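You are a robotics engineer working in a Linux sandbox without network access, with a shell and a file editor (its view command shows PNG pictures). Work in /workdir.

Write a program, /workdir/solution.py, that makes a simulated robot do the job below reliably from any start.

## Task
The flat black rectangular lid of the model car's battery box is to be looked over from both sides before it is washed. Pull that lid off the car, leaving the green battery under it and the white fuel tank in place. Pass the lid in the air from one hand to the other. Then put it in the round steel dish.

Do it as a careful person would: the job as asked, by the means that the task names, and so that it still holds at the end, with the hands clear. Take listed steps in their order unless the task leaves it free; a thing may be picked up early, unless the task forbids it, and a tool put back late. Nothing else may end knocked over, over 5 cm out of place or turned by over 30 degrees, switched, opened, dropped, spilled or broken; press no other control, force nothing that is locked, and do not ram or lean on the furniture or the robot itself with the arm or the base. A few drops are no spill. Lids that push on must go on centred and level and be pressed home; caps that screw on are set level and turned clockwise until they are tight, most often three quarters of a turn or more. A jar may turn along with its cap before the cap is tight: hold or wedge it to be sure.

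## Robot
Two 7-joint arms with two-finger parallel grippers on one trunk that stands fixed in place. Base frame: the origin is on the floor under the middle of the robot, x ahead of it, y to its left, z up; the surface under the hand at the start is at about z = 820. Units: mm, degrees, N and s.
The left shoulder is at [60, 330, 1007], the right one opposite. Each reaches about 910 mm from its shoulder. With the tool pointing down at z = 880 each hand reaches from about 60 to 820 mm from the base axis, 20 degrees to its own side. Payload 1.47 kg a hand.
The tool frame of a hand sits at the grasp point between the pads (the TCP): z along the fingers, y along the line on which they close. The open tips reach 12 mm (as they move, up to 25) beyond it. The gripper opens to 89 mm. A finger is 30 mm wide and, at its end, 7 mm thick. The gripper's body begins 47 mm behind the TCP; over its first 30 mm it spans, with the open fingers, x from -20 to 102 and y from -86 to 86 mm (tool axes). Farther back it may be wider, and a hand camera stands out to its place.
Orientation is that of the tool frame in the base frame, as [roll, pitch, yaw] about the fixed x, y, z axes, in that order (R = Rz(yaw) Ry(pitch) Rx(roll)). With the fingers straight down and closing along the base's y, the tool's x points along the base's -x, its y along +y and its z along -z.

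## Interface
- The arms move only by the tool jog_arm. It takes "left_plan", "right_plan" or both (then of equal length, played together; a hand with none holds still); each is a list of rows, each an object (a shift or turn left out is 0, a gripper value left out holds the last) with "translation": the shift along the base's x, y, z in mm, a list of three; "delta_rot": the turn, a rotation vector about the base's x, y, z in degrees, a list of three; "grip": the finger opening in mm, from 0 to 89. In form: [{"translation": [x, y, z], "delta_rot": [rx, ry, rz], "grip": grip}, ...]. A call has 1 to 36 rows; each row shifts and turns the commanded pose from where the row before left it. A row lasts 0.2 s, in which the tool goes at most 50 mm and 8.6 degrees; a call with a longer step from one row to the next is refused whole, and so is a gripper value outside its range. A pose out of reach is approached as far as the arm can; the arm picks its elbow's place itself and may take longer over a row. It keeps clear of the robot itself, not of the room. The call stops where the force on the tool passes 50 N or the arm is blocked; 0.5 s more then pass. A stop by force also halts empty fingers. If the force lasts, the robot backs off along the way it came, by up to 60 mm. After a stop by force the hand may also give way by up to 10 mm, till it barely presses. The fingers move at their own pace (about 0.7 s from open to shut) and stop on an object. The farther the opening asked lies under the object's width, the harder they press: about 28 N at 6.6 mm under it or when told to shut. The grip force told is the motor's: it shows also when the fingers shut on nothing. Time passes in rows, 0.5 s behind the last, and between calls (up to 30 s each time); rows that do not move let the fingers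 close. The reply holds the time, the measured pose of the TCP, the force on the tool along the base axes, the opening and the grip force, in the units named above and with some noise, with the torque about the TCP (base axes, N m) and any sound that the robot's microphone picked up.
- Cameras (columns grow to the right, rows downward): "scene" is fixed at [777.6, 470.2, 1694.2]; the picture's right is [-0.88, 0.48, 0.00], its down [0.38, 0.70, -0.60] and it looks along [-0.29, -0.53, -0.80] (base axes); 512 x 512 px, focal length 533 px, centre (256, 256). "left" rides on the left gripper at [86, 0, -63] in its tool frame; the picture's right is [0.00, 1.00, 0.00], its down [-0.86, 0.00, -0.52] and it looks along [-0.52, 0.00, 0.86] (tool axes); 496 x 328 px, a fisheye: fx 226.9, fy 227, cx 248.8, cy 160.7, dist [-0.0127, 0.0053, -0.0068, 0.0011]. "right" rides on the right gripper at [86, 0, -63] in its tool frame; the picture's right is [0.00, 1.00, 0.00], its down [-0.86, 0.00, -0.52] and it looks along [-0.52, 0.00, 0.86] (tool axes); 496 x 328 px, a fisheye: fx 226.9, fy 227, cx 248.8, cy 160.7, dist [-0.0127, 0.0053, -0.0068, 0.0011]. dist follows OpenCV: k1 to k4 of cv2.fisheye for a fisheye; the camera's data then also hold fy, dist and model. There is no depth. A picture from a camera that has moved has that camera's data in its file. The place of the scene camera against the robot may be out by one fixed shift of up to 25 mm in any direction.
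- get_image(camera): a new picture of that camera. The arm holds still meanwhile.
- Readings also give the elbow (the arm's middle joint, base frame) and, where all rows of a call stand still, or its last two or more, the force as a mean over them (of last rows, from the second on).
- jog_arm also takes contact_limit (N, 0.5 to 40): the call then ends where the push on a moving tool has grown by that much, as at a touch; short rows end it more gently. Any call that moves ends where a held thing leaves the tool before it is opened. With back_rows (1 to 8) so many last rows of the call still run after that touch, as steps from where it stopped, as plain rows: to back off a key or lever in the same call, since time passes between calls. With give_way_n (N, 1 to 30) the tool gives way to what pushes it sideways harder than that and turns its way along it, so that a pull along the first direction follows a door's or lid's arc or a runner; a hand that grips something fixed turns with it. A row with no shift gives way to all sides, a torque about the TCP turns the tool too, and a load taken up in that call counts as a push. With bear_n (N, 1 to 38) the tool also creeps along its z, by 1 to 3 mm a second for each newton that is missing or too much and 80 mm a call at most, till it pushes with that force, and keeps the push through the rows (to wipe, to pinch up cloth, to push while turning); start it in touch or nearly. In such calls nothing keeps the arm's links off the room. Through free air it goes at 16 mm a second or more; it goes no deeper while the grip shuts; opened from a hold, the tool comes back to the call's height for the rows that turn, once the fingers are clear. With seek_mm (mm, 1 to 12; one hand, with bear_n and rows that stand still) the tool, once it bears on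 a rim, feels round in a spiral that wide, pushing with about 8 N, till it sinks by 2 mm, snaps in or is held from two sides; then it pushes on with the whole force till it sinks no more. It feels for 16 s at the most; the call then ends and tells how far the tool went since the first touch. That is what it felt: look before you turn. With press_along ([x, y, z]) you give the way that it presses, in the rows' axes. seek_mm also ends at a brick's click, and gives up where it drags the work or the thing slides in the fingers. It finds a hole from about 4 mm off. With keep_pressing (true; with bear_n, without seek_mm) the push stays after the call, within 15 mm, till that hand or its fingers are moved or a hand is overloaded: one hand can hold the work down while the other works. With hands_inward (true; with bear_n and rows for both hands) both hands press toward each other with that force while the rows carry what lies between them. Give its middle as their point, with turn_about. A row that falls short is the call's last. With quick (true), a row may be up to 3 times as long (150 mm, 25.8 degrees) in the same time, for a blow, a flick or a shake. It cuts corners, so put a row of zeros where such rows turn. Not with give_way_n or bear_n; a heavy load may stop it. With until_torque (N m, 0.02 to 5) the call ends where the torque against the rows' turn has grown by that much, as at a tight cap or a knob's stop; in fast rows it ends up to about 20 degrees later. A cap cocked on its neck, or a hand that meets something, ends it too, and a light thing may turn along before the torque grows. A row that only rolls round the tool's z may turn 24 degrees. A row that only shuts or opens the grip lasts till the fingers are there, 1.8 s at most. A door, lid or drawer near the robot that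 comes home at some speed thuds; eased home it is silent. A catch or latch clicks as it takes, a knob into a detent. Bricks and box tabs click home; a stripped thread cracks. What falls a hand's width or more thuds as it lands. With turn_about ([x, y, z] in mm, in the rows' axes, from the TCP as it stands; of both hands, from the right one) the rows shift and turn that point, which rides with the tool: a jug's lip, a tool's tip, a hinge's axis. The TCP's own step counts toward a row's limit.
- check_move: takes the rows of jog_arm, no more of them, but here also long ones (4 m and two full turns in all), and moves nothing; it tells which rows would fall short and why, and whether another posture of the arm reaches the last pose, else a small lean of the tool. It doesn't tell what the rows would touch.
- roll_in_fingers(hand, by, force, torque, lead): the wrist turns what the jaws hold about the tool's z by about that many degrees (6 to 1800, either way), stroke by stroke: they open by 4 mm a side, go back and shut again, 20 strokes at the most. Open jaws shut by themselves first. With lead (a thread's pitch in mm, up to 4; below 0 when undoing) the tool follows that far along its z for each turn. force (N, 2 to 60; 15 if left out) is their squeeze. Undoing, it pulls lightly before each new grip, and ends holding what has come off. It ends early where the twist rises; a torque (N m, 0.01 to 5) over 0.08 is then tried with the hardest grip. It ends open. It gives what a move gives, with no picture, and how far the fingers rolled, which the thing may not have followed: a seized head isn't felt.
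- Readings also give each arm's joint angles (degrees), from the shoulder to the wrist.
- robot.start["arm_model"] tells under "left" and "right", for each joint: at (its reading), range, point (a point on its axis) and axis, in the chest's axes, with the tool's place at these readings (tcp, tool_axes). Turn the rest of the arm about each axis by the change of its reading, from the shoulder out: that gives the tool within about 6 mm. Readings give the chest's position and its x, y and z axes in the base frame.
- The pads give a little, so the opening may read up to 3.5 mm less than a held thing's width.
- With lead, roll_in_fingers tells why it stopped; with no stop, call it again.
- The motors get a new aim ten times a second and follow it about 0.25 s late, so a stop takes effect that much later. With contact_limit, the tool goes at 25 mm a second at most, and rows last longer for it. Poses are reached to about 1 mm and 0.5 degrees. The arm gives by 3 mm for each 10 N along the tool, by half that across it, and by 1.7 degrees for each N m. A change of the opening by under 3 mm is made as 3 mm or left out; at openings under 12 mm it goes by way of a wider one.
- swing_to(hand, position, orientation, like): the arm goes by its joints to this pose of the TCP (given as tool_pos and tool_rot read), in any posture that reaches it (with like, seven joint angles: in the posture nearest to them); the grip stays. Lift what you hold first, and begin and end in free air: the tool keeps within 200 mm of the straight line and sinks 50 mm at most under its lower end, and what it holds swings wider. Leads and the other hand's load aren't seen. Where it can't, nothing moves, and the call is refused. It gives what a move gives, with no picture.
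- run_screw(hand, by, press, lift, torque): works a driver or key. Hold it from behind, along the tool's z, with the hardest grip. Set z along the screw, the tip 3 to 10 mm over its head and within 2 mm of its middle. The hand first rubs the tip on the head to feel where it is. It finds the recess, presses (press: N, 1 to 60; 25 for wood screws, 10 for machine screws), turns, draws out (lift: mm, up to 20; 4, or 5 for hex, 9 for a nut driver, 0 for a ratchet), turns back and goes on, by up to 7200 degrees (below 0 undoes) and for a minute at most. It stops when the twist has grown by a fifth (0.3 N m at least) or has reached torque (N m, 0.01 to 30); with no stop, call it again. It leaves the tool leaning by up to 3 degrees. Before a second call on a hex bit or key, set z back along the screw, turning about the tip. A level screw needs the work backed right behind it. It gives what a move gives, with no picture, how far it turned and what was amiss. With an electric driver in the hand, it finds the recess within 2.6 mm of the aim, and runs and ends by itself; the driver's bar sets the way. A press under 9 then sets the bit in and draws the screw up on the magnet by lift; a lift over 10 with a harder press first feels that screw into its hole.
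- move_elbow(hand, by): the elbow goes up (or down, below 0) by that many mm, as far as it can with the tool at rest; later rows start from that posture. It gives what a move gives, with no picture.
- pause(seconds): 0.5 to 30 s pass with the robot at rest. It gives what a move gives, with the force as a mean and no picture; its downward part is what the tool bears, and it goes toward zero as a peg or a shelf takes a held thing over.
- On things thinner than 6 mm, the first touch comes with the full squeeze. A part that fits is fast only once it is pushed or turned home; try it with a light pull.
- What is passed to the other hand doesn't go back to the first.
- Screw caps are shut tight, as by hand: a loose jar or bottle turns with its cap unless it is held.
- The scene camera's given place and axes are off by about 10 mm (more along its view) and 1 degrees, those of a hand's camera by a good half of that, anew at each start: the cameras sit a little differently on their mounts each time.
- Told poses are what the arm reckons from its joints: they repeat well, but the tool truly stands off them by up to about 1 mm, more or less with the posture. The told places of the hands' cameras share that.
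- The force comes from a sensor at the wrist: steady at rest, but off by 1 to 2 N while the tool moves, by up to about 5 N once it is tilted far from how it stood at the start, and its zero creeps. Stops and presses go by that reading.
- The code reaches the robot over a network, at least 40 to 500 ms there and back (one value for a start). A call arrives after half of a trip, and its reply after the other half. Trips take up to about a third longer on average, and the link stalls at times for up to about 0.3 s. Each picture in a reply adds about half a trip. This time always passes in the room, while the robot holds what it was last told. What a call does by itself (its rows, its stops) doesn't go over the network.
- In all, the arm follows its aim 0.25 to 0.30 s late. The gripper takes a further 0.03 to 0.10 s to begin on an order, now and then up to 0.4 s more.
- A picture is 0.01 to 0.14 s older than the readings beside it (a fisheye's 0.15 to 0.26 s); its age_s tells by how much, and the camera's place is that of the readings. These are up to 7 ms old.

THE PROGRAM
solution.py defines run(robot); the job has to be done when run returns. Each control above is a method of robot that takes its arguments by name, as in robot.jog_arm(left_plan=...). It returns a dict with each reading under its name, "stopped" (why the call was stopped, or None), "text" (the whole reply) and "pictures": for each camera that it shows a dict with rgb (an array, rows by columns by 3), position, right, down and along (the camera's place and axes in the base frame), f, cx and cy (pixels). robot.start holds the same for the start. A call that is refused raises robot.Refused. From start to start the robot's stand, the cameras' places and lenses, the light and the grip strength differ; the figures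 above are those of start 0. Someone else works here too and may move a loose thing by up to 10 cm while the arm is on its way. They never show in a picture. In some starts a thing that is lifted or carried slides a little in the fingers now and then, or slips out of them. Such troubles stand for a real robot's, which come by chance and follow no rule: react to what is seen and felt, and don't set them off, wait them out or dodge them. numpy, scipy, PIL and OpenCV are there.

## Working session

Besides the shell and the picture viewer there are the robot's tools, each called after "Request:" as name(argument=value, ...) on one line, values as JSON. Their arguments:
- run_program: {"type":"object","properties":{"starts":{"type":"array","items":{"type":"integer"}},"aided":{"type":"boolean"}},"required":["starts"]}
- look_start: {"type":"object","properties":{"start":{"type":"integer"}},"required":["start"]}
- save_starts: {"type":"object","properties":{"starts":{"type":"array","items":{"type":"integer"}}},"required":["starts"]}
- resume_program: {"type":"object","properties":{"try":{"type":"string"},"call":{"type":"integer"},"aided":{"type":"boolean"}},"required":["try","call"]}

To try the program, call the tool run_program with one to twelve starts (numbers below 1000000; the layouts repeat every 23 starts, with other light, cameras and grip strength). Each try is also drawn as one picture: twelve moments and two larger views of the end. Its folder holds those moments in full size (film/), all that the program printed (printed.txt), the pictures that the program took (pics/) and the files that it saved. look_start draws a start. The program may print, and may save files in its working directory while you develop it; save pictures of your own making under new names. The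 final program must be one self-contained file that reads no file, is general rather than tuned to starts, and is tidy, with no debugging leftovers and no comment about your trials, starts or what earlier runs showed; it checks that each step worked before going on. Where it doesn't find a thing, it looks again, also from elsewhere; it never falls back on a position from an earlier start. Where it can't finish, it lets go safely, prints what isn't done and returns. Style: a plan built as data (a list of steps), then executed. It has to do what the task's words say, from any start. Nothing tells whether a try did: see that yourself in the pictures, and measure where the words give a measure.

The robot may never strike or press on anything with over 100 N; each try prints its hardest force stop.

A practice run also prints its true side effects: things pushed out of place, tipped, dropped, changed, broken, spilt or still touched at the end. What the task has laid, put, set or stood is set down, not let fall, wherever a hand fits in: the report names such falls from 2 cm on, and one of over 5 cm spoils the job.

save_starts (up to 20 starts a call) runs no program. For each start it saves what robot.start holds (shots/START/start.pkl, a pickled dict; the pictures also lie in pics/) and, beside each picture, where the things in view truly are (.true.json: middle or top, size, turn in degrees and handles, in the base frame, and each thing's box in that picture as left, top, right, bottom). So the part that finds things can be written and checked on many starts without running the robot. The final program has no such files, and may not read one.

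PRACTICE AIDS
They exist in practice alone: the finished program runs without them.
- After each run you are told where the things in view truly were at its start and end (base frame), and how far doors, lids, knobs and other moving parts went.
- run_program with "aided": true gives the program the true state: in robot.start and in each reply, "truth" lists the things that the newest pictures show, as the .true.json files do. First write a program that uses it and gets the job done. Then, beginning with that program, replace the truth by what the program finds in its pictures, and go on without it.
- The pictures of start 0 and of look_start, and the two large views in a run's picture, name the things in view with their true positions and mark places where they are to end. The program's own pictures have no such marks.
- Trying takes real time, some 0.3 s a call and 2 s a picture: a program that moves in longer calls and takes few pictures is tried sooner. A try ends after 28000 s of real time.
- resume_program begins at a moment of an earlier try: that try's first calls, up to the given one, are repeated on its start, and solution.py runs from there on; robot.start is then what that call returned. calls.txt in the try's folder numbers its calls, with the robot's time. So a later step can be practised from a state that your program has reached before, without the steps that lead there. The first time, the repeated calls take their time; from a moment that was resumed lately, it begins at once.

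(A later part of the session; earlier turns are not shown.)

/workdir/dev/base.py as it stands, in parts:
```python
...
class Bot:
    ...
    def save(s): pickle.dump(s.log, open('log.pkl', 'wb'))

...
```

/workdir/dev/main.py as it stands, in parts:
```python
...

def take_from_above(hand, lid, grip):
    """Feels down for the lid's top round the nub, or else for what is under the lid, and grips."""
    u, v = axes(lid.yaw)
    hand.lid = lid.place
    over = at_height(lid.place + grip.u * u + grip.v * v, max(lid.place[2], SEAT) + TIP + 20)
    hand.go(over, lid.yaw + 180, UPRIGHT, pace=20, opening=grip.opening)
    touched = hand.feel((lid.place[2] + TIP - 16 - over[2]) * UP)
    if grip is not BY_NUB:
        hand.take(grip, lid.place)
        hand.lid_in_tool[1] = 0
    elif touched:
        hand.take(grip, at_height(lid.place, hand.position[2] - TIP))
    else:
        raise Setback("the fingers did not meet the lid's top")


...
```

Request:
run_program(starts=[76,77,78,79,80,81,82,83,84,85], aided=true)

```text
start 76: the program ran to its end; ended at 156 s after 100 calls; force stops 0; side effects: none; picture: runs/026_start76/film.png
truly, at the start (base frame, mm): model car middle [741.0, 128.0, 880.0], turned -57.0 degrees; battery box lid middle [717.0, 110.0, 860.0], turned -57.0 degrees; steel parts dish middle [500.0, 0.0, 832.0], turned -90.0 degrees; front foam wheel middle [616.0, 173.0, 850.0], turned -57.0 degrees; front left steering knuckle middle [624.0, 178.0, 850.0], turned to -0.0 degrees (shut -18.0, open 18.0); front left suspension arm middle [652.0, 189.0, 841.0], turned to -0.0 degrees (shut 0.0, open 4.0); front left tie rod middle [670.0, 168.0, 849.0], turned to 0.0 degrees (shut -20.0, open 20.0); exhaust coupler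 middle [655.0, 115.0, 833.0], turned -90.0 degrees; front belt pulley middle [671.0, 137.0, 842.0], turned to 1.4 degrees (shut 0.0, open 360.0); exhaust coupler middle [667.0, 100.0, 833.0], turned -90.0 degrees
truly, at the end (base frame, mm): model car middle [742.0, 127.0, 880.0], turned -57.0 degrees; battery box lid middle [498.0, 0.0, 831.0], turned -90.0 degrees; steel parts dish middle [500.0, 0.0, 832.0], turned -90.0 degrees; front foam wheel middle [617.0, 172.0, 850.0], turned -57.0 degrees; front left steering knuckle middle [625.0, 177.0, 850.0], turned to -0.2 degrees (shut -18.0, open 18.0); front left suspension arm middle [652.0, 188.0, 841.0], turned to -0.0 degrees (shut 0.0, open 4.0); front left tie rod middle [670.0, 168.0, 849.0], turned to 0.2 degrees (shut -20.0, open 20.0); exhaust coupler middle [655.0, 115.0, 833.0], turned -90.0 degrees; front belt pulley middle [671.0, 136.0, 842.0], turned to 2.2 degrees (shut 0.0, open 360.0); exhaust coupler middle [667.0, 100.0, 833.0], turned -90.0 degrees
truly, parts that move: front left steering knuckle turns from -18 (shut) to 18 (open) degrees: -0 at the start, -0.2 to -0 on the way, -0.2 at the end; front left suspension arm turns from 0 (shut) to 4 (open) degrees: -0 at the start, -0 to -0 on the way, -0 at the end; front left tie rod turns from -20 (shut) to 20 (open) degrees: 0 at the start, 0 to 0.2 on the way, 0.2 at the end; front belt pulley turns from 0 (shut) to 360 (open) degrees: 1.4 at the start, 1.4 to 3.7 on the way, 2.2 at the end; bench scale tare button slides from 0 (shut) to 2 (open) mm: -0 at the start, -0 to -0 on the way, -0 at the end; rear left suspension arm turns from 0 (shut) to 4 (open) degrees: -0 at the start, -0 to -0 on the way, -0 at the end; front right suspension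 arm turns from 0 (shut) to 4 (open) degrees: -0 at the start, -0 to -0 on the way, -0 at the end; front right tie rod turns from -20 (shut) to 20 (open) degrees: 0 at the start, 0 to 0.1 on the way, 0.1 at the end
Trying to pick the lid up: the lid left the left hand
Done: the lid lies in the dish.

start 77: the program ran to its end; ended at 163 s after 93 calls; force stops 0; side effects: none; picture: runs/026_start77/film.png
truly, at the start (base frame, mm): model car middle [741.0, 78.0, 880.0], turned -57.0 degrees; battery box lid middle [717.0, 60.0, 860.0], turned -57.0 degrees; steel parts dish middle [500.0, -50.0, 832.0], turned -90.0 degrees; front foam wheel middle [616.0, 123.0, 850.0], turned -57.0 degrees; front left steering knuckle middle [624.0, 128.0, 850.0], turned to -0.0 degrees (shut -18.0, open 18.0); front left suspension arm middle [652.0, 139.0, 841.0], turned to -0.0 degrees (shut 0.0, open 4.0)
truly, at the end (base frame, mm): model car middle [742.0, 77.0, 880.0], turned -57.0 degrees; battery box lid middle [499.0, -49.0, 831.0], turned -88.0 degrees; steel parts dish middle [500.0, -50.0, 832.0], turned -90.0 degrees; front foam wheel middle [617.0, 122.0, 850.0], turned -57.0 degrees; front left steering knuckle middle [625.0, 128.0, 850.0], turned to -0.1 degrees (shut -18.0, open 18.0); front left suspension arm middle [652.0, 138.0, 841.0], turned to -0.0 degrees (shut 0.0, open 4.0); front left tie rod middle [670.0, 118.0, 849.0], turned to 0.1 degrees (shut -20.0, open 20.0); nitro engine middle [702.0, -237.0, 865.0], turned -110.0 degrees
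truly, parts that move: front left steering knuckle turns from -18 (shut) to 18 (open) degrees: -0 at the start, -0.1 to -0 on the way, -0.1 at the end; front left suspension arm turns from 0 (shut) to 4 (open) degrees: -0 at the start, -0 to -0 on the way, -0 at the end; bench scale tare button slides from 0 (shut) to 2 (open) mm: -0 at the start, -0 to -0 on the way, -0 at the end; rear left suspension arm turns from 0 (shut) to 4 (open) degrees: -0 at the start, -0 to -0 on the way, -0 at the end; rear belt pulley turns from 0 (shut) to 360 (open) degrees: 1.9 at the start, 1.9 to 3.1 on the way, 3.1 at the end; front belt pulley turns from 0 (shut) to 360 (open) degrees: 1.4 at the start, 1 to 2.8 on the way, 2.3 at the end; front left tie rod turns from -20 (shut) to 20 (open) degrees: 0 at the start, 0 to 0.1 on the way, 0.1 at the end; front right suspension arm turns from 0 (shut) to 4 (open) degrees: -0 at the start, -0 to -0 on the way, -0 at the end
Trying to offer the lid to the right hand: the lid left the left hand
Done: the lid lies in the dish.

start 78: the program ran to its end; ended at 237 s after 153 calls; force stops 0; side effects: none; picture: runs/026_start78/film.png
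truly, at the start (base frame, mm): model car middle [691.0, 78.0, 880.0], turned -57.0 degrees; battery box lid middle [667.0, 60.0, 860.0], turned -57.0 degrees; steel parts dish middle [450.0, -50.0, 832.0], turned -90.0 degrees; front foam wheel middle [566.0, 123.0, 850.0], turned -57.0 degrees; front left steering knuckle middle [574.0, 128.0, 850.0], turned to -0.0 degrees (shut -18.0, open 18.0); clutch shoe middle [617.0, -54.0, 822.0], turned -51.0 degrees; clutch shoe middle [619.0, -28.0, 822.0], turned -54.0 degrees; clutch nut middle [619.0, 4.0, 830.0], turned -80.0 degrees; exhaust coupler middle [605.0, 65.0, 833.0], turned -90.0 degrees; exhaust coupler middle [617.0, 50.0, 833.0], turned -90.0 degrees; front left suspension arm middle [602.0, 139.0, 841.0], turned to -0.0 degrees (shut 0.0, open 4.0); exhaust coupler middle [631.0, 33.0, 833.0], turned -90.0 degrees; flywheel middle [645.0, -4.0, 826.0], turned -54.0 degrees; front left tie rod middle [620.0, 118.0, 849.0], turned to 0.0 degrees (shut -20.0, open 20.0); front belt pulley middle [621.0, 87.0, 842.0], turned to 1.4 degrees (shut 0.0, open 360.0); clutch bell middle [672.0, -42.0, 833.0], turned -90.0 degrees
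truly, at the end (base frame, mm): model car middle [692.0, 77.0, 880.0], turned -57.0 degrees; battery box lid middle [447.0, -48.0, 831.0], turned -90.0 degrees; steel parts dish middle [450.0, -50.0, 832.0], turned -90.0 degrees; front foam wheel middle [567.0, 122.0, 850.0], turned -57.0 degrees; front left steering knuckle middle [575.0, 128.0, 850.0], turned to -0.2 degrees (shut -18.0, open 18.0); front left suspension arm middle [602.0, 138.0, 841.0], turned to -0.0 degrees (shut 0.0, open 4.0); front left tie rod middle [620.0, 118.0, 849.0], turned to 0.2 degrees (shut -20.0, open 20.0); nitro engine middle [652.0, -237.0, 865.0], turned -110.0 degrees; front belt pulley middle [621.0, 86.0, 842.0], turned to 2.2 degrees (shut 0.0, open 360.0); exhaust coupler middle [605.0, 65.0, 833.0], turned -90.0 degrees; front right suspension arm middle [675.0, 186.0, 841.0], turned to -0.0 degrees (shut 0.0, open 4.0); exhaust coupler middle [617.0, 50.0, 833.0], turned -90.0 degrees; front right steering knuckle middle [693.0, 205.0, 850.0], turned to -0.2 degrees (shut -18.0, open 18.0); front right tie rod middle [689.0, 162.0, 849.0], turned to 0.2 degrees (shut -20.0, open 20.0); clutch shoe middle [617.0, -54.0, 822.0], turned -51.0 degrees; front foam wheel middle [701.0, 210.0, 850.0], turned -57.0 degrees
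truly, parts that move: front left steering knuckle turns from -18 (shut) to 18 (open) degrees: -0 at the start, -0.2 to -0 on the way, -0.2 at the end; front left suspension arm turns from 0 (shut) to 4 (open) degrees: -0 at the start, -0 to -0 on the way, -0 at the end; front left tie rod turns from -20 (shut) to 20 (open) degrees: 0 at the start, 0 to 0.2 on the way, 0.2 at the end; front belt pulley turns from 0 (shut) to 360 (open) degrees: 1.4 at the start, 1.2 to 2.3 on the way, 2.2 at the end; bench scale tare button slides from 0 (shut) to 2 (open) mm: -0 at the start, -0 to -0 on the way, -0 at the end; rear left suspension arm turns from 0 (shut) to 4 (open) degrees: -0 at the start, -0 to -0 on the way, -0 at the end; rear belt pulley turns from 0 (shut) to 360 (open) degrees: 1.9 at the start, 1.9 to 2.5 on the way, 2.2 at the end; rear left axle turns from 0 (shut) to 360 (open) degrees: -1 at the start, -1.3 to -1 on the way, -1.2 at the end
Trying to pull the lid off the car: the lid left the left hand
Trying to offer the lid to the right hand: the lid left the left hand
Trying to offer the lid to the right hand: the lid left the left hand
Done: the lid lies in the dish.

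start 79: the program ran to its end; ended at 214 s after 124 calls; force stops 0; side effects: none; picture: runs/026_start79/film.png
truly, at the start (base frame, mm): model car middle [741.0, 128.0, 880.0], turned -57.0 degrees; battery box lid middle [717.0, 110.0, 860.0], turned -57.0 degrees; steel parts dish middle [500.0, 0.0, 832.0], turned -90.0 degrees
truly, at the end (base frame, mm): model car middle [742.0, 127.0, 880.0], turned -57.0 degrees; battery box lid middle [496.0, -4.0, 831.0], turned -90.0 degrees; steel parts dish middle [500.0, 0.0, 832.0], turned -90.0 degrees; front foam wheel middle [617.0, 173.0, 850.0], turned -57.0 degrees; front left steering knuckle middle [625.0, 178.0, 850.0], turned to -0.2 degrees (shut -18.0, open 18.0); front left suspension arm middle [652.0, 189.0, 841.0], turned to -0.0 degrees (shut 0.0, open 4.0); front left tie rod middle [670.0, 168.0, 849.0], turned to 0.2 degrees (shut -20.0, open 20.0); exhaust coupler middle [655.0, 115.0, 833.0], turned -90.0 degrees; front belt pulley middle [671.0, 137.0, 842.0], turned to 1.6 degrees (shut 0.0, open 360.0); exhaust coupler middle [667.0, 100.0, 833.0], turned -90.0 degrees
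truly, parts that move: bench scale tare button slides from 0 (shut) to 2 (open) mm: -0 at the start, -0 to -0 on the way, -0 at the end; rear left suspension arm turns from 0 (shut) to 4 (open) degrees: -0 at the start, -0 to -0 on the way, -0 at the end; rear belt pulley turns from 0 (shut) to 360 (open) degrees: 1.9 at the start, 1.9 to 3.4 on the way, 3.3 at the end; tyre sander switch slides from 0 (shut) to 12 (open) mm: 0 at the start, 0 to 0 on the way, 0 at the end; front left steering knuckle turns from -18 (shut) to 18 (open) degrees: -0 at the start, -0.2 to -0 on the way, -0.2 at the end; front left suspension arm turns from 0 (shut) to 4 (open) degrees: -0 at the start, -0 to -0 on the way, -0 at the end; front left tie rod turns from -20 (shut) to 20 (open) degrees: 0 at the start, 0 to 0.2 on the way, 0.2 at the end; front right suspension arm turns from 0 (shut) to 4 (open) degrees: -0 at the start, -0 to -0 on the way, -0 at the end
Trying to pick the lid up: the lid left the left hand
Trying to pick the lid up: the left fingers shut to 0.0 mm, which is not the lid
Done: the lid lies in the dish.

start 80: the program ran to its end; ended at 144 s after 92 calls; force stops 0; side effects: none; picture: runs/026_start80/film.png
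truly, at the start (base frame, mm): model car middle [741.0, 78.0, 880.0], turned -57.0 degrees; battery box lid middle [717.0, 60.0, 860.0], turned -57.0 degrees; steel parts dish middle [500.0, -50.0, 832.0], turned -90.0 degrees
truly, at the end (base frame, mm): model car middle [742.0, 77.0, 880.0], turned -57.0 degrees; battery box lid middle [501.0, -49.0, 831.0], turned -91.0 degrees; steel parts dish middle [500.0, -50.0, 832.0], turned -90.0 degrees; front foam wheel middle [616.0, 122.0, 850.0], turned -57.0 degrees; front left steering knuckle middle [624.0, 128.0, 850.0], turned to -0.1 degrees (shut -18.0, open 18.0); front left suspension arm middle [652.0, 138.0, 841.0], turned to -0.0 degrees (shut 0.0, open 4.0); front left tie rod middle [670.0, 118.0, 849.0], turned to 0.1 degrees (shut -20.0, open 20.0); nitro engine middle [702.0, -237.0, 865.0], turned -110.0 degrees
truly, parts that move: bench scale tare button slides from 0 (shut) to 2 (open) mm: -0 at the start, -0 to -0 on the way, -0 at the end; rear left suspension arm turns from 0 (shut) to 4 (open) degrees: -0 at the start, -0 to -0 on the way, -0 at the end; rear belt pulley turns from 0 (shut) to 360 (open) degrees: 1.9 at the start, 1.4 to 1.9 on the way, 1.4 at the end; front left suspension arm turns from 0 (shut) to 4 (open) degrees: -0 at the start, -0 to -0 on the way, -0 at the end; front left tie rod turns from -20 (shut) to 20 (open) degrees: 0 at the start, 0 to 0.1 on the way, 0.1 at the end; front right suspension arm turns from 0 (shut) to 4 (open) degrees: -0 at the start, -0 to -0 on the way, -0 at the end; front right steering knuckle turns from -18 (shut) to 18 (open) degrees: -0 at the start, -0 to -0 on the way, -0 at the end; front right tie rod turns from -20 (shut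) to 20 (open) degrees: 0 at the start, 0 to 0 on the way, 0 at the end
Trying to pull the lid off the car: the lid left the left hand
Done: the lid lies in the dish.

start 81: the program ran to its end; ended at 142 s after 94 calls; force stops 0; side effects: none; picture: runs/026_start81/film.png
truly, at the start (base frame, mm): model car middle [741.0, 128.0, 880.0], turned -57.0 degrees; battery box lid middle [717.0, 110.0, 860.0], turned -57.0 degrees; steel parts dish middle [500.0, 0.0, 832.0], turned -90.0 degrees; front foam wheel middle [616.0, 173.0, 850.0], turned -57.0 degrees; front left steering knuckle middle [624.0, 178.0, 850.0], turned to -0.0 degrees (shut -18.0, open 18.0); front left suspension arm middle [652.0, 189.0, 841.0], turned to -0.0 degrees (shut 0.0, open 4.0); front left tie rod middle [670.0, 168.0, 849.0], turned to 0.0 degrees (shut -20.0, open 20.0); front belt pulley middle [671.0, 137.0, 842.0], turned to 1.4 degrees (shut 0.0, open 360.0); exhaust coupler middle [655.0, 115.0, 833.0], turned -90.0 degrees; pinion gear middle [654.0, 39.0, 824.0], turned -90.0 degrees; exhaust coupler middle [667.0, 100.0, 833.0], turned -90.0 degrees; clutch shoe middle [667.0, -4.0, 822.0], turned -51.0 degrees; clutch shoe middle [669.0, 22.0, 822.0], turned -54.0 degrees; clutch nut middle [669.0, 54.0, 830.0], turned -80.0 degrees; front right suspension arm middle [725.0, 236.0, 841.0], turned to -0.0 degrees (shut 0.0, open 4.0); exhaust coupler middle [681.0, 83.0, 833.0], turned -90.0 degrees
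truly, at the end (base frame, mm): model car middle [742.0, 127.0, 880.0], turned -57.0 degrees; battery box lid middle [497.0, -3.0, 831.0], turned -90.0 degrees; steel parts dish middle [500.0, 0.0, 832.0], turned -90.0 degrees; front foam wheel middle [617.0, 172.0, 850.0], turned -57.0 degrees; front left steering knuckle middle [625.0, 178.0, 850.0], turned to -0.1 degrees (shut -18.0, open 18.0); front left suspension arm middle [652.0, 188.0, 841.0], turned to -0.0 degrees (shut 0.0, open 4.0); front left tie rod middle [670.0, 168.0, 849.0], turned to 0.1 degrees (shut -20.0, open 20.0); exhaust coupler middle [655.0, 115.0, 833.0], turned -90.0 degrees; front belt pulley middle [671.0, 136.0, 842.0], turned to 2.4 degrees (shut 0.0, open 360.0); exhaust coupler middle [667.0, 100.0, 833.0], turned -90.0 degrees
truly, parts that move: front left steering knuckle turns from -18 (shut) to 18 (open) degrees: -0 at the start, -0.1 to -0 on the way, -0.1 at the end; front left suspension arm turns from 0 (shut) to 4 (open) degrees: -0 at the start, -0 to -0 on the way, -0 at the end; front left tie rod turns from -20 (shut) to 20 (open) degrees: 0 at the start, 0 to 0.1 on the way, 0.1 at the end; front belt pulley turns from 0 (shut) to 360 (open) degrees: 1.4 at the start, 1.4 to 3 on the way, 2.4 at the end; front right suspension arm turns from 0 (shut) to 4 (open) degrees: -0 at the start, -0 to -0 on the way, -0 at the end; bench scale tare button slides from 0 (shut) to 2 (open) mm: -0 at the start, -0 to -0 on the way, -0 at the end; front right tie rod turns from -20 (shut) to 20 (open) degrees: 0 at the start, 0 to 0 on the way, 0 at the end; tank lid turns from 0 (shut) to 85 (open) degrees: -0 at the start, -0 to -0 on the way, -0 at the end
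Trying to offer the lid to the right hand: the lid left the left hand
Done: the lid lies in the dish.

start 82: the program ran to its end; ended at 490 s after 290 calls; force stops 0; side effects: none; picture: runs/026_start82/film.png
truly, at the start (base frame, mm): model car middle [741.0, 78.0, 880.0], turned -57.0 degrees; battery box lid middle [717.0, 60.0, 860.0], turned -57.0 degrees; steel parts dish middle [500.0, -50.0, 832.0], turned -90.0 degrees; pinion gear middle [654.0, -11.0, 824.0], turned -90.0 degrees; clutch shoe middle [667.0, -54.0, 822.0], turned -51.0 degrees; clutch shoe middle [669.0, -28.0, 822.0], turned -54.0 degrees; front foam wheel middle [616.0, 123.0, 850.0], turned -57.0 degrees; clutch nut middle [669.0, 4.0, 830.0], turned -80.0 degrees
truly, at the end (base frame, mm): model car middle [744.0, 66.0, 880.0], turned -59.0 degrees; battery box lid middle [684.0, 30.0, 854.0], turned -59.0 degrees; steel parts dish middle [500.0, -50.0, 832.0], turned -90.0 degrees; tank lid middle [755.0, 83.0, 877.0], turned to -0.0 degrees (shut 0.0, open 85.0); front belt pulley middle [674.0, 78.0, 842.0], turned to 22.0 degrees (shut 0.0, open 360.0); receiver battery middle [720.0, 50.0, 843.0], turned -59.0 degrees; exhaust coupler middle [680.0, 32.0, 834.0], turned -90.0 degrees; exhaust coupler middle [668.0, 50.0, 833.0], turned -90.0 degrees; front left tie rod middle [674.0, 109.0, 849.0], turned to -0.3 degrees (shut -20.0, open 20.0); exhaust coupler middle [655.0, 65.0, 833.0], turned -90.0 degrees; fuel tank middle [753.0, 71.0, 861.0], turned -59.0 degrees; clutch nut middle [669.0, 4.0, 830.0], turned -80.0 degrees; front foam wheel middle [621.0, 115.0, 850.0], turned -58.0 degrees; front left steering knuckle middle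 [629.0, 120.0, 850.0], turned to 0.3 degrees (shut -18.0, open 18.0); pinion gear middle [654.0, -11.0, 824.0], turned -90.0 degrees; flywheel middle [695.0, -4.0, 826.0], turned -54.0 degrees
truly, parts that move: bench scale tare button slides from 0 (shut) to 2 (open) mm: -0 at the start, -0 to -0 on the way, -0 at the end; rear left suspension arm turns from 0 (shut) to 4 (open) degrees: -0 at the start, -0 to -0 on the way, -0 at the end; rear belt pulley turns from 0 (shut) to 360 (open) degrees: 1.9 at the start, 1.9 to 30.9 on the way, 30.3 at the end; front left suspension arm turns from 0 (shut) to 4 (open) degrees: -0 at the start, -0 to -0 on the way, -0 at the end; front left tie rod turns from -20 (shut) to 20 (open) degrees: 0 at the start, -0.3 to 0.3 on the way, -0.3 at the end; front right suspension arm turns from 0 (shut) to 4 (open) degrees: -0 at the start, -0 to -0 on the way, -0 at the end; front right steering knuckle turns from -18 (shut) to 18 (open) degrees: -0 at the start, -0 to -0 on the way, -0 at the end; front right tie rod turns from -20 (shut) to 20 (open) degrees: 0 at the start, -0.3 to 0.3 on the way, -0.3 at the end
Trying to offer the lid to the right hand: the lid left the left hand
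Trying to offer the lid to the right hand: the left fingers shut to 0.0 mm, which is not the lid
Trying to offer the lid to the right hand: the left fingers shut to 7.1 mm, which is not the lid
Trying to offer the lid to the right hand: the left fingers shut to 0.0 mm, which is not the lid
Trying to offer the lid to the right hand: the left fingers shut to 0.0 mm, which is not the lid
Trying to offer the lid to the right hand: the left fingers shut to 7.1 mm, which is not the lid
Trying to offer the lid to the right hand: the left fingers shut to 0.0 mm, which is not the lid
Trying to offer the lid to the right hand: the left fingers shut to 0.0 mm, which is not the lid
Trying to offer the lid to the right hand: the left fingers shut to 7.1 mm, which is not the lid
Trying to offer the lid to the right hand: the left fingers shut to 0.0 mm, which is not the lid
Trying to offer the lid to the right hand: the lid left the left hand
Not done: offer the lid to the right hand; pass the lid to the right hand; clear the left hand; bring the lid over the dish; set the lid down in the dish; check that the lid is in the dish; clear the right hand

start 83: the program ran to its end; ended at 188 s after 121 calls; force stops 0; side effects: none; picture: runs/026_start83/film.png
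truly, at the start (base frame, mm): model car middle [741.0, 128.0, 880.0], turned -57.0 degrees; battery box lid middle [717.0, 110.0, 860.0], turned -57.0 degrees; steel parts dish middle [500.0, 0.0, 832.0], turned -90.0 degrees
truly, at the end (base frame, mm): model car middle [742.0, 127.0, 880.0], turned -57.0 degrees; battery box lid middle [501.0, 87.0, 831.0], turned -90.0 degrees; steel parts dish middle [504.0, 87.0, 832.0], turned -96.0 degrees; front foam wheel middle [616.0, 172.0, 850.0], turned -57.0 degrees; front left steering knuckle middle [624.0, 178.0, 850.0], turned to -0.1 degrees (shut -18.0, open 18.0); front left suspension arm middle [652.0, 189.0, 841.0], turned to -0.0 degrees (shut 0.0, open 4.0); front left tie rod middle [670.0, 168.0, 849.0], turned to 0.1 degrees (shut -20.0, open 20.0); exhaust coupler middle [655.0, 115.0, 833.0], turned -90.0 degrees; front belt pulley middle [671.0, 137.0, 842.0], turned to 2.0 degrees (shut 0.0, open 360.0); exhaust coupler middle [667.0, 100.0, 833.0], turned -90.0 degrees
truly, parts that move: bench scale tare button slides from 0 (shut) to 2 (open) mm: -0 at the start, -0 to -0 on the way, -0 at the end; rear left suspension arm turns from 0 (shut) to 4 (open) degrees: -0 at the start, -0 to -0 on the way, -0 at the end; rear belt pulley turns from 0 (shut) to 360 (open) degrees: 1.9 at the start, 1.9 to 2.7 on the way, 2.7 at the end; tyre sander switch slides from 0 (shut) to 12 (open) mm: 0 at the start, 0 to 0 on the way, 0 at the end; front left steering knuckle turns from -18 (shut) to 18 (open) degrees: -0 at the start, -0.1 to -0 on the way, -0.1 at the end; front left suspension arm turns from 0 (shut) to 4 (open) degrees: -0 at the start, -0 to -0 on the way, -0 at the end; front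 left tie rod turns from -20 (shut) to 20 (open) degrees: 0 at the start, 0 to 0.1 on the way, 0.1 at the end; front right suspension arm turns from 0 (shut) to 4 (open) degrees: -0 at the start, -0 to -0 on the way, -0 at the end
Trying to bring the lid over the dish: the lid left the right hand
Trying to bring the lid over the dish: the right fingers shut to 0.0 mm, which is not the lid
Done: the lid lies in the dish.

start 84: the program ran to its end; ended at 179 s after 94 calls; force stops 0; side effects: none; picture: runs/026_start84/film.png
truly, at the start (base frame, mm): model car middle [741.0, 78.0, 880.0], turned -57.0 degrees; battery box lid middle [717.0, 60.0, 860.0], turned -57.0 degrees; steel parts dish middle [500.0, -50.0, 832.0], turned -90.0 degrees; clutch shoe middle [667.0, -54.0, 822.0], turned -51.0 degrees; clutch shoe middle [669.0, -28.0, 822.0], turned -54.0 degrees; front foam wheel middle [616.0, 123.0, 850.0], turned -57.0 degrees; clutch nut middle [669.0, 4.0, 830.0], turned -80.0 degrees; exhaust coupler middle [655.0, 65.0, 833.0], turned -90.0 degrees; exhaust coupler middle [667.0, 50.0, 833.0], turned -90.0 degrees; exhaust coupler middle [681.0, 33.0, 833.0], turned -90.0 degrees; nitro engine middle [702.0, -237.0, 865.0], turned -110.0 degrees
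truly, at the end (base frame, mm): model car middle [742.0, 77.0, 880.0], turned -57.0 degrees; battery box lid middle [487.0, -48.0, 831.0], turned -90.0 degrees; steel parts dish middle [500.0, -50.0, 832.0], turned -90.0 degrees; front foam wheel middle [617.0, 122.0, 850.0], turned -57.0 degrees; front left suspension arm middle [652.0, 138.0, 841.0], turned to -0.0 degrees (shut 0.0, open 4.0); front left tie rod middle [670.0, 118.0, 849.0], turned to 0.1 degrees (shut -20.0, open 20.0); nitro engine middle [702.0, -237.0, 865.0], turned -110.0 degrees
truly, parts that move: bench scale tare button slides from 0 (shut) to 2 (open) mm: -0 at the start, -0 to -0 on the way, -0 at the end; rear left suspension arm turns from 0 (shut) to 4 (open) degrees: -0 at the start, -0 to -0 on the way, -0 at the end; rear belt pulley turns from 0 (shut) to 360 (open) degrees: 1.9 at the start, 1.9 to 2.6 on the way, 2.6 at the end; front belt pulley turns from 0 (shut) to 360 (open) degrees: 1.4 at the start, 1.4 to 2.9 on the way, 2.4 at the end; front left suspension arm turns from 0 (shut) to 4 (open) degrees: -0 at the start, -0 to -0 on the way, -0 at the end; front left tie rod turns from -20 (shut) to 20 (open) degrees: 0 at the start, 0 to 0.1 on the way, 0.1 at the end; front right suspension arm turns from 0 (shut) to 4 (open) degrees: -0 at the start, -0 to -0 on the way, -0 at the end; front right steering knuckle turns from -18 (shut) to 18 (open) degrees: -0 at the start, -0.1 to -0 on the way, -0.1 at the end
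Trying to pick the lid up: the lid left the left hand
Done: the lid lies in the dish.

start 85: the program ran to its end; ended at 155 s after 103 calls; force stops 0; side effects: none; picture: runs/026_start85/film.png
truly, at the start (base frame, mm): model car middle [741.0, 128.0, 880.0], turned -57.0 degrees; battery box lid middle [717.0, 111.0, 860.0], turned -57.0 degrees; steel parts dish middle [500.0, 0.0, 832.0], turned -90.0 degrees; front foam wheel middle [616.0, 173.0, 850.0], turned -57.0 degrees; front left steering knuckle middle [624.0, 178.0, 850.0], turned to -0.0 degrees (shut -18.0, open 18.0); front left suspension arm middle [652.0, 189.0, 841.0], turned to -0.0 degrees (shut 0.0, open 4.0); front left tie rod middle [670.0, 168.0, 849.0], turned to 0.0 degrees (shut -20.0, open 20.0); exhaust coupler middle [655.0, 115.0, 833.0], turned -90.0 degrees; front belt pulley middle [671.0, 137.0, 842.0], turned to 1.4 degrees (shut 0.0, open 360.0); nitro engine middle [702.0, -187.0, 865.0], turned -110.0 degrees; exhaust coupler middle [667.0, 100.0, 833.0], turned -90.0 degrees; clutch shoe middle [667.0, -4.0, 822.0], turned -51.0 degrees; pinion gear middle [654.0, 39.0, 824.0], turned -90.0 degrees
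truly, at the end (base frame, mm): model car middle [742.0, 127.0, 880.0], turned -57.0 degrees; battery box lid middle [501.0, 2.0, 831.0], turned -88.0 degrees; steel parts dish middle [500.0, 0.0, 832.0], turned -90.0 degrees; front foam wheel middle [617.0, 172.0, 850.0], turned -57.0 degrees; front left steering knuckle middle [625.0, 178.0, 850.0], turned to -0.2 degrees (shut -18.0, open 18.0); front left suspension arm middle [652.0, 188.0, 841.0], turned to -0.0 degrees (shut 0.0, open 4.0); front left tie rod middle [670.0, 168.0, 849.0], turned to 0.2 degrees (shut -20.0, open 20.0); exhaust coupler middle [655.0, 115.0, 833.0], turned -90.0 degrees; front belt pulley middle [671.0, 136.0, 842.0], turned to 2.1 degrees (shut 0.0, open 360.0); exhaust coupler middle [667.0, 100.0, 833.0], turned -90.0 degrees
truly, parts that move: front left steering knuckle turns from -18 (shut) to 18 (open) degrees: -0 at the start, -0.2 to -0 on the way, -0.2 at the end; front left suspension arm turns from 0 (shut) to 4 (open) degrees: -0 at the start, -0 to -0 on the way, -0 at the end; front left tie rod turns from -20 (shut) to 20 (open) degrees: 0 at the start, 0 to 0.2 on the way, 0.2 at the end; front belt pulley turns from 0 (shut) to 360 (open) degrees: 1.4 at the start, 1.3 to 3.8 on the way, 2.1 at the end; bench scale tare button slides from 0 (shut) to 2 (open) mm: -0 at the start, -0 to -0 on the way, -0 at the end; rear left suspension arm turns from 0 (shut) to 4 (open) degrees: -0 at the start, -0 to -0 on the way, -0 at the end; front right suspension arm turns from 0 (shut) to 4 (open) degrees: -0 at the start, -0 to -0 on the way, -0 at the end; front right steering knuckle turns from -18 (shut) to 18 (open) degrees: -0 at the start, -0.1 to -0 on the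 way, -0.1 at the end
Trying to pick the lid up: the lid left the left hand
Done: the lid lies in the dish.
```

```bash
cd /workdir && cp dev/main.py solution.py; grep -n -E "FORCED|CHOICE|fit pic|PRINT|take/|feel" runs/026_start82/out.txt | sed -e 's/take_from_above/tfa/' | cut -c1-190 | sed -n 5,60p; ls runs/026_start82/pics/*.png | head -30
```

```text
46:FORCED DROP ('offer_lid/carry/go', 1, (0.0, 0.9)) 0.17 False
49:PRINT Trying to offer the lid to the right hand: the lid left the left hand
57:  fit pic 13 0.65 [681.4  34.8 856.5] 122 roll 15
64:  fit pic 16 0.69 [679.8  44.5 857.5] 121 roll 1
73:  CHOICE nub 0.73 [681.   38.2 857. ] 121 roll 8
76:68 t109.9 pick_lid_up/tfa/feel l [665.2  46.6 880. ] F [-0.1  0.   0.7] gap 16.7 STOP the force on the tool change  lid [681.0, 40.0, 854.0] -57.0 1 dish [500.0, -50.0]
79:PRINT Trying to offer the lid to the right hand: the left fingers shut to 0.0 mm, which is not the lid
87:  fit pic 19 0.65 [681.4  34.1 854.5] 123 roll 21
94:  fit pic 22 0.66 [680.5  44.7 855.7] 122 roll 1
103:  CHOICE sides 0.67 [681.   39.4 855.1] 123 roll 11
106:92 t151.3 pick_lid_up/tfa/feel l [671.7  54.5 877.4] F [-0.2  0.1  0.7] gap 39.1 STOP the force on the tool change  lid [681.0, 40.0, 854.0] -57.0 0 dish [500.0, -50.0]
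109:PRINT Trying to offer the lid to the right hand: the left fingers shut to 7.1 mm, which is not the lid
117:  fit pic 25 0.67 [685.8  31.  856.7] 120 roll 4
124:  fit pic 28 0.70 [683.3  41.5 854.9] 124 roll 1
133:  CHOICE sides 0.66 [684.6  36.3 855.8] 302 roll 3
136:116 t190.9 pick_lid_up/tfa/feel l [694.3  21.3 877.4] F [-0.2 -0.1  0.5] gap 39.1 STOP the force on the tool change  lid [685.0, 37.0, 854.0] -58.0 0 dish [500.0, -50.0]
139:PRINT Trying to offer the lid to the right hand: the left fingers shut to 0.0 mm, which is not the lid
147:  fit pic 31 0.66 [683.7  37.1 857. ] 120 roll 0
154:  fit pic 34 0.71 [677.3  28.4 855.4] 122 roll 30
163:  CHOICE nub 0.73 [680.8  32.2 856.2] 121 roll 15
166:140 t234.7 pick_lid_up/tfa/feel l [666.3  39.7 880.2] F [-0.6  0.1  0.6] gap 17.1 STOP the force on the tool change  lid [681.0, 33.0, 853.0] -59.0 0 dish [500.0, -50.0]
169:PRINT Trying to offer the lid to the right hand: the left fingers shut to 0.0 mm, which is not the lid
177:  fit pic 37 0.66 [678.8  23.5 856.6] 118 roll 1
184:  fit pic 40 0.70 [676.9  34.5 855.4] 120 roll 6
193:  CHOICE sides 0.69 [677.8  29.  856. ] 119 roll 4
196:164 t278.3 pick_lid_up/tfa/feel l [669.5  44.5 880. ] F [-0.9  0.1  0.9] gap 38.8 STOP the force on the tool change  lid [678.0, 30.0, 854.0] -60.0 0 dish [500.0, -50.0]
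199:PRINT Trying to offer the lid to the right hand: the left fingers shut to 7.1 mm, which is not the lid
207:  fit pic 43 0.72 [681.6  25.1 857.6] 119 roll 6
214:  fit pic 46 0.74 [678.6  35.  856. ] 118 roll 0
223:  CHOICE sides 0.58 [680.1  30.  856.8] 298 roll 3
226:188 t315.8 pick_lid_up/tfa/feel l [688.7  14.  881.4] F [-0.5  0.1  0.7] gap 38.8 STOP the force on the tool change  lid [680.0, 30.0, 854.0] -61.0 0 dish [500.0, -50.0]
229:PRINT Trying to offer the lid to the right hand: the left fingers shut to 0.0 mm, which is not the lid
237:  fit pic 49 0.73 [681.8  33.6 857.6] 120 roll 4
244:  fit pic 52 0.69 [676.8  27.  855.4] 117 roll 3
253:  CHOICE nub 0.73 [679.5  29.2 856.5] 119 roll 4
256:212 t356.3 pick_lid_up/tfa/feel l [664.8  37.2 880.4] F [-0.4  0.   0.6] gap 17.1 STOP the force on the tool change  lid [680.0, 31.0, 854.0] -61.0 0 dish [500.0, -50.0]
259:PRINT Trying to offer the lid to the right hand: the left fingers shut to 0.0 mm, which is not the lid
267:  fit pic 55 0.71 [681.1  25.  857.6] 120 roll 3
274:  fit pic 58 0.74 [677.9  34.3 856.6] 122 roll 7
283:  CHOICE sides 0.71 [679.5  29.6 857.1] 121 roll 5
286:236 t402.4 pick_lid_up/tfa/feel l [670.3  44.  880. ] F [-0.7 -0.1  1.1] gap 38.4 STOP the force on the tool change  lid [680.0, 30.0, 854.0] -60.0 0 dish [500.0, -50.0]
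289:PRINT Trying to offer the lid to the right hand: the left fingers shut to 7.1 mm, which is not the lid
297:  fit pic 61 0.69 [684.8  23.5 854.6] 119 roll 9
304:  fit pic 64 0.75 [682.1  35.1 855.7] 119 roll 1
313:  CHOICE sides 0.62 [683.4  29.3 855.1] 299 roll 5
316:260 t441.3 pick_lid_up/tfa/feel l [692.7  14.  880.4] F [0.1 0.8 1.2] gap 39.1 STOP the force on the tool change  lid [684.0, 30.0, 854.0] -59.0 0 dish [500.0, -50.0]
319:PRINT Trying to offer the lid to the right hand: the left fingers shut to 0.0 mm, which is not the lid
327:  fit pic 67 0.73 [686.5  33.5 856.4] 125 roll 1
334:  fit pic 70 0.75 [680.3  27.2 856.6] 121 roll 2
343:  CHOICE nub 0.73 [684.3  29.7 856.5] 123 roll 1
346:284 t484.7 pick_lid_up/tfa/feel l [669.   38.3 880.3] F [-0.5  0.2  0.9] gap 16.7 STOP the force on the tool change  lid [684.0, 30.0, 853.0] -59.0 0 dish [500.0, -50.0]
348:286 t487.3 pick_lid_up/feel l [669.   37.9 896.2] F [-0.6  0.1  0.4] gap 0.0 STOP the held thing left the tool  lid [684.0, 30.0, 854.0] -59.0 1 dish [500.0, -50.0]
349:287 t488.4 pick_lid_up/feel/play/check_hold/release l [668.8  38.2 895.8] F [-0.5  0.3  0. ] gap 16.7   lid [684.0, 30.0, 854.0] -59.0 1 dish [500.0, -50.0]
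350:PRINT Trying to offer the lid to the right hand: the lid left the left hand
352:PRINT Not done: offer the lid to the right hand; pass the lid to the right hand; clear the left hand; bring the lid over the dish; set the lid down in the dish; check that the lid is in 
runs/026_start82/pics/000_left.png
runs/026_start82/pics/000_right.png
runs/026_start82/pics/000_scene.png
runs/026_start82/pics/001_left.png
runs/026_start82/pics/002_left.png
runs/026_start82/pics/005_right.png
runs/026_start82/pics/009_right.png
runs/026_start82/pics/012_right.png
runs/026_start82/pics/016_left.png
runs/026_start82/pics/019_left.png
runs/026_start82/pics/023_left.png
runs/026_start82/pics/029_left.png
runs/026_start82/pics/033_left.png
runs/026_start82/pics/037_left.png
runs/026_start82/pics/062_left.png
runs/026_start82/pics/065_left.png
runs/026_start82/pics/069_left.png
runs/026_start82/pics/073_left.png
runs/026_start82/pics/077_left.png
runs/026_start82/pics/080_left.png
runs/026_start82/pics/092_left.png
runs/026_start82/pics/095_left.png
runs/026_start82/pics/098_left.png
runs/026_start82/pics/102_left.png
runs/026_start82/pics/105_left.png
runs/026_start82/pics/108_left.png
runs/026_start82/pics/119_left.png
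runs/026_start82/pics/123_left.png
runs/026_start82/pics/126_left.png
runs/026_start82/pics/130_left.png
```

```bash
cd /workdir && sed -n 74,80p runs/026_start82/out.txt | cut -c1-200; sed -n 104,110p runs/026_start82/out.txt | cut -c1-200; sed -n 134,140p runs/026_start82/out.txt | cut -c1-200; python - <<'E'
from PIL import Image
ims=[Image.open(f'runs/026_start82/pics/{n}_left.png').convert('RGB') for n in ('062','069','080','119')]
o=Image.new('RGB',(992*1,656))
o=Image.new('RGB',(1488,984))
for i,m in enumerate(ims): o.paste(m.resize((744,492),Image.LANCZOS),(744*(i%2),492*(i//2)))
o.save('dev/v82.png')
E
```

```text
66 t102.6 find_loose_lid/go l [681.6  39.9 964.9] F [-0.3  0.1 -0.2] gap 38.8   lid [681.0, 40.0, 854.0] -57.0 0 dish [500.0, -50.0]
67 t104.1 pick_lid_up/take_from_above/go l [664.6  46.3 907.2] F [-0.3  0.3  0.6] gap 16.7   lid [681.0, 40.0, 854.0] -57.0 0 dish [500.0, -50.0]
68 t109.9 pick_lid_up/take_from_above/feel l [665.2  46.6 880. ] F [-0.1  0.   0.7] gap 16.7 STOP the force on the tool change  lid [681.0, 40.0, 854.0] -57.0 1 dish [500.0, -50.0]
69 t111.0 pick_lid_up/take_from_above/take l [665.2  46.3 884.3] F [-1.1  0.5  6.2] gap 0.0   lid [681.0, 40.0, 854.0] -57.0 0 dish [500.0, -50.0]
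70 t112.5 pick_lid_up/take_from_above/take l [665.1  46.3 884.3] F [-0.3  0.1  0.2] gap 16.7   lid [681.0, 40.0, 854.0] -57.0 0 dish [500.0, -50.0]
PRINT Trying to offer the lid to the right hand: the left fingers shut to 0.0 mm, which is not the lid
71 t114.3 find_loose_lid/rise_to/go l [664.8  46.5 960.5] F [-0.2  0.3 -0.5] gap 16.7   lid [681.0, 40.0, 854.0] -57.0 0 dish [500.0, -50.0]
90 t143.7 find_loose_lid/go l [681.   39.2 964.3] F [-0.1  0.2 -0.4] gap 39.1   lid [681.0, 40.0, 854.0] -57.0 0 dish [500.0, -50.0]
91 t145.3 pick_lid_up/take_from_above/go l [671.2  54.2 907.1] F [ 0.1  0.1 -0.1] gap 39.1   lid [681.0, 40.0, 854.0] -57.0 0 dish [500.0, -50.0]
92 t151.3 pick_lid_up/take_from_above/feel l [671.7  54.5 877.4] F [-0.2  0.1  0.7] gap 39.1 STOP the force on the tool change  lid [681.0, 40.0, 854.0] -57.0 0 dish [500.0, -50.0]
93 t152.6 pick_lid_up/take_from_above/take l [668.1  47.8 880. ] F [-7.8 -4.9  4.7] gap 7.1   lid [685.0, 37.0, 853.0] -57.0 2 dish [500.0, -50.0]
94 t154.4 pick_lid_up/take_from_above/take l [668.7  48.4 880.2] F [0.1 0.1 0.2] gap 39.1   lid [685.0, 37.0, 854.0] -58.0 0 dish [500.0, -50.0]
PRINT Trying to offer the lid to the right hand: the left fingers shut to 7.1 mm, which is not the lid
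95 t156.2 find_loose_lid/rise_to/go l [671.8  54.1 962.9] F [-0.3 -0.1 -0.2] gap 39.1   lid [685.0, 37.0, 854.0] -58.0 0 dish [500.0, -50.0]
114 t183.2 find_loose_lid/go l [684.1  36.1 964.6] F [-0.3  0.  -0.1] gap 38.8   lid [685.0, 37.0, 854.0] -58.0 0 dish [500.0, -50.0]
115 t184.9 pick_lid_up/take_from_above/go l [694.   21.5 906.9] F [-0.1  0.2 -0.3] gap 38.8   lid [685.0, 37.0, 854.0] -58.0 0 dish [500.0, -50.0]
116 t190.9 pick_lid_up/take_from_above/feel l [694.3  21.3 877.4] F [-0.2 -0.1  0.5] gap 39.1 STOP the force on the tool change  lid [685.0, 37.0, 854.0] -58.0 0 dish [500.0, -50.0]
117 t192.6 pick_lid_up/take_from_above/take l [695.2  21.2 879.1] F [0.6 0.8 2.6] gap 0.0   lid [679.0, 32.0, 853.0] -60.0 4 dish [500.0, -50.0]
118 t194.0 pick_lid_up/take_from_above/take l [694.6  20.8 877.5] F [-0.7 -0.2  0.7] gap 38.8   lid [681.0, 33.0, 853.0] -59.0 1 dish [500.0, -50.0]
PRINT Trying to offer the lid to the right hand: the left fingers shut to 0.0 mm, which is not the lid
119 t195.7 find_loose_lid/rise_to/go l [694.   21.7 963.4] F [-0.2  0.3 -0.8] gap 38.8   lid [681.0, 34.0, 854.0] -59.0 0 dish [500.0, -50.0]
```

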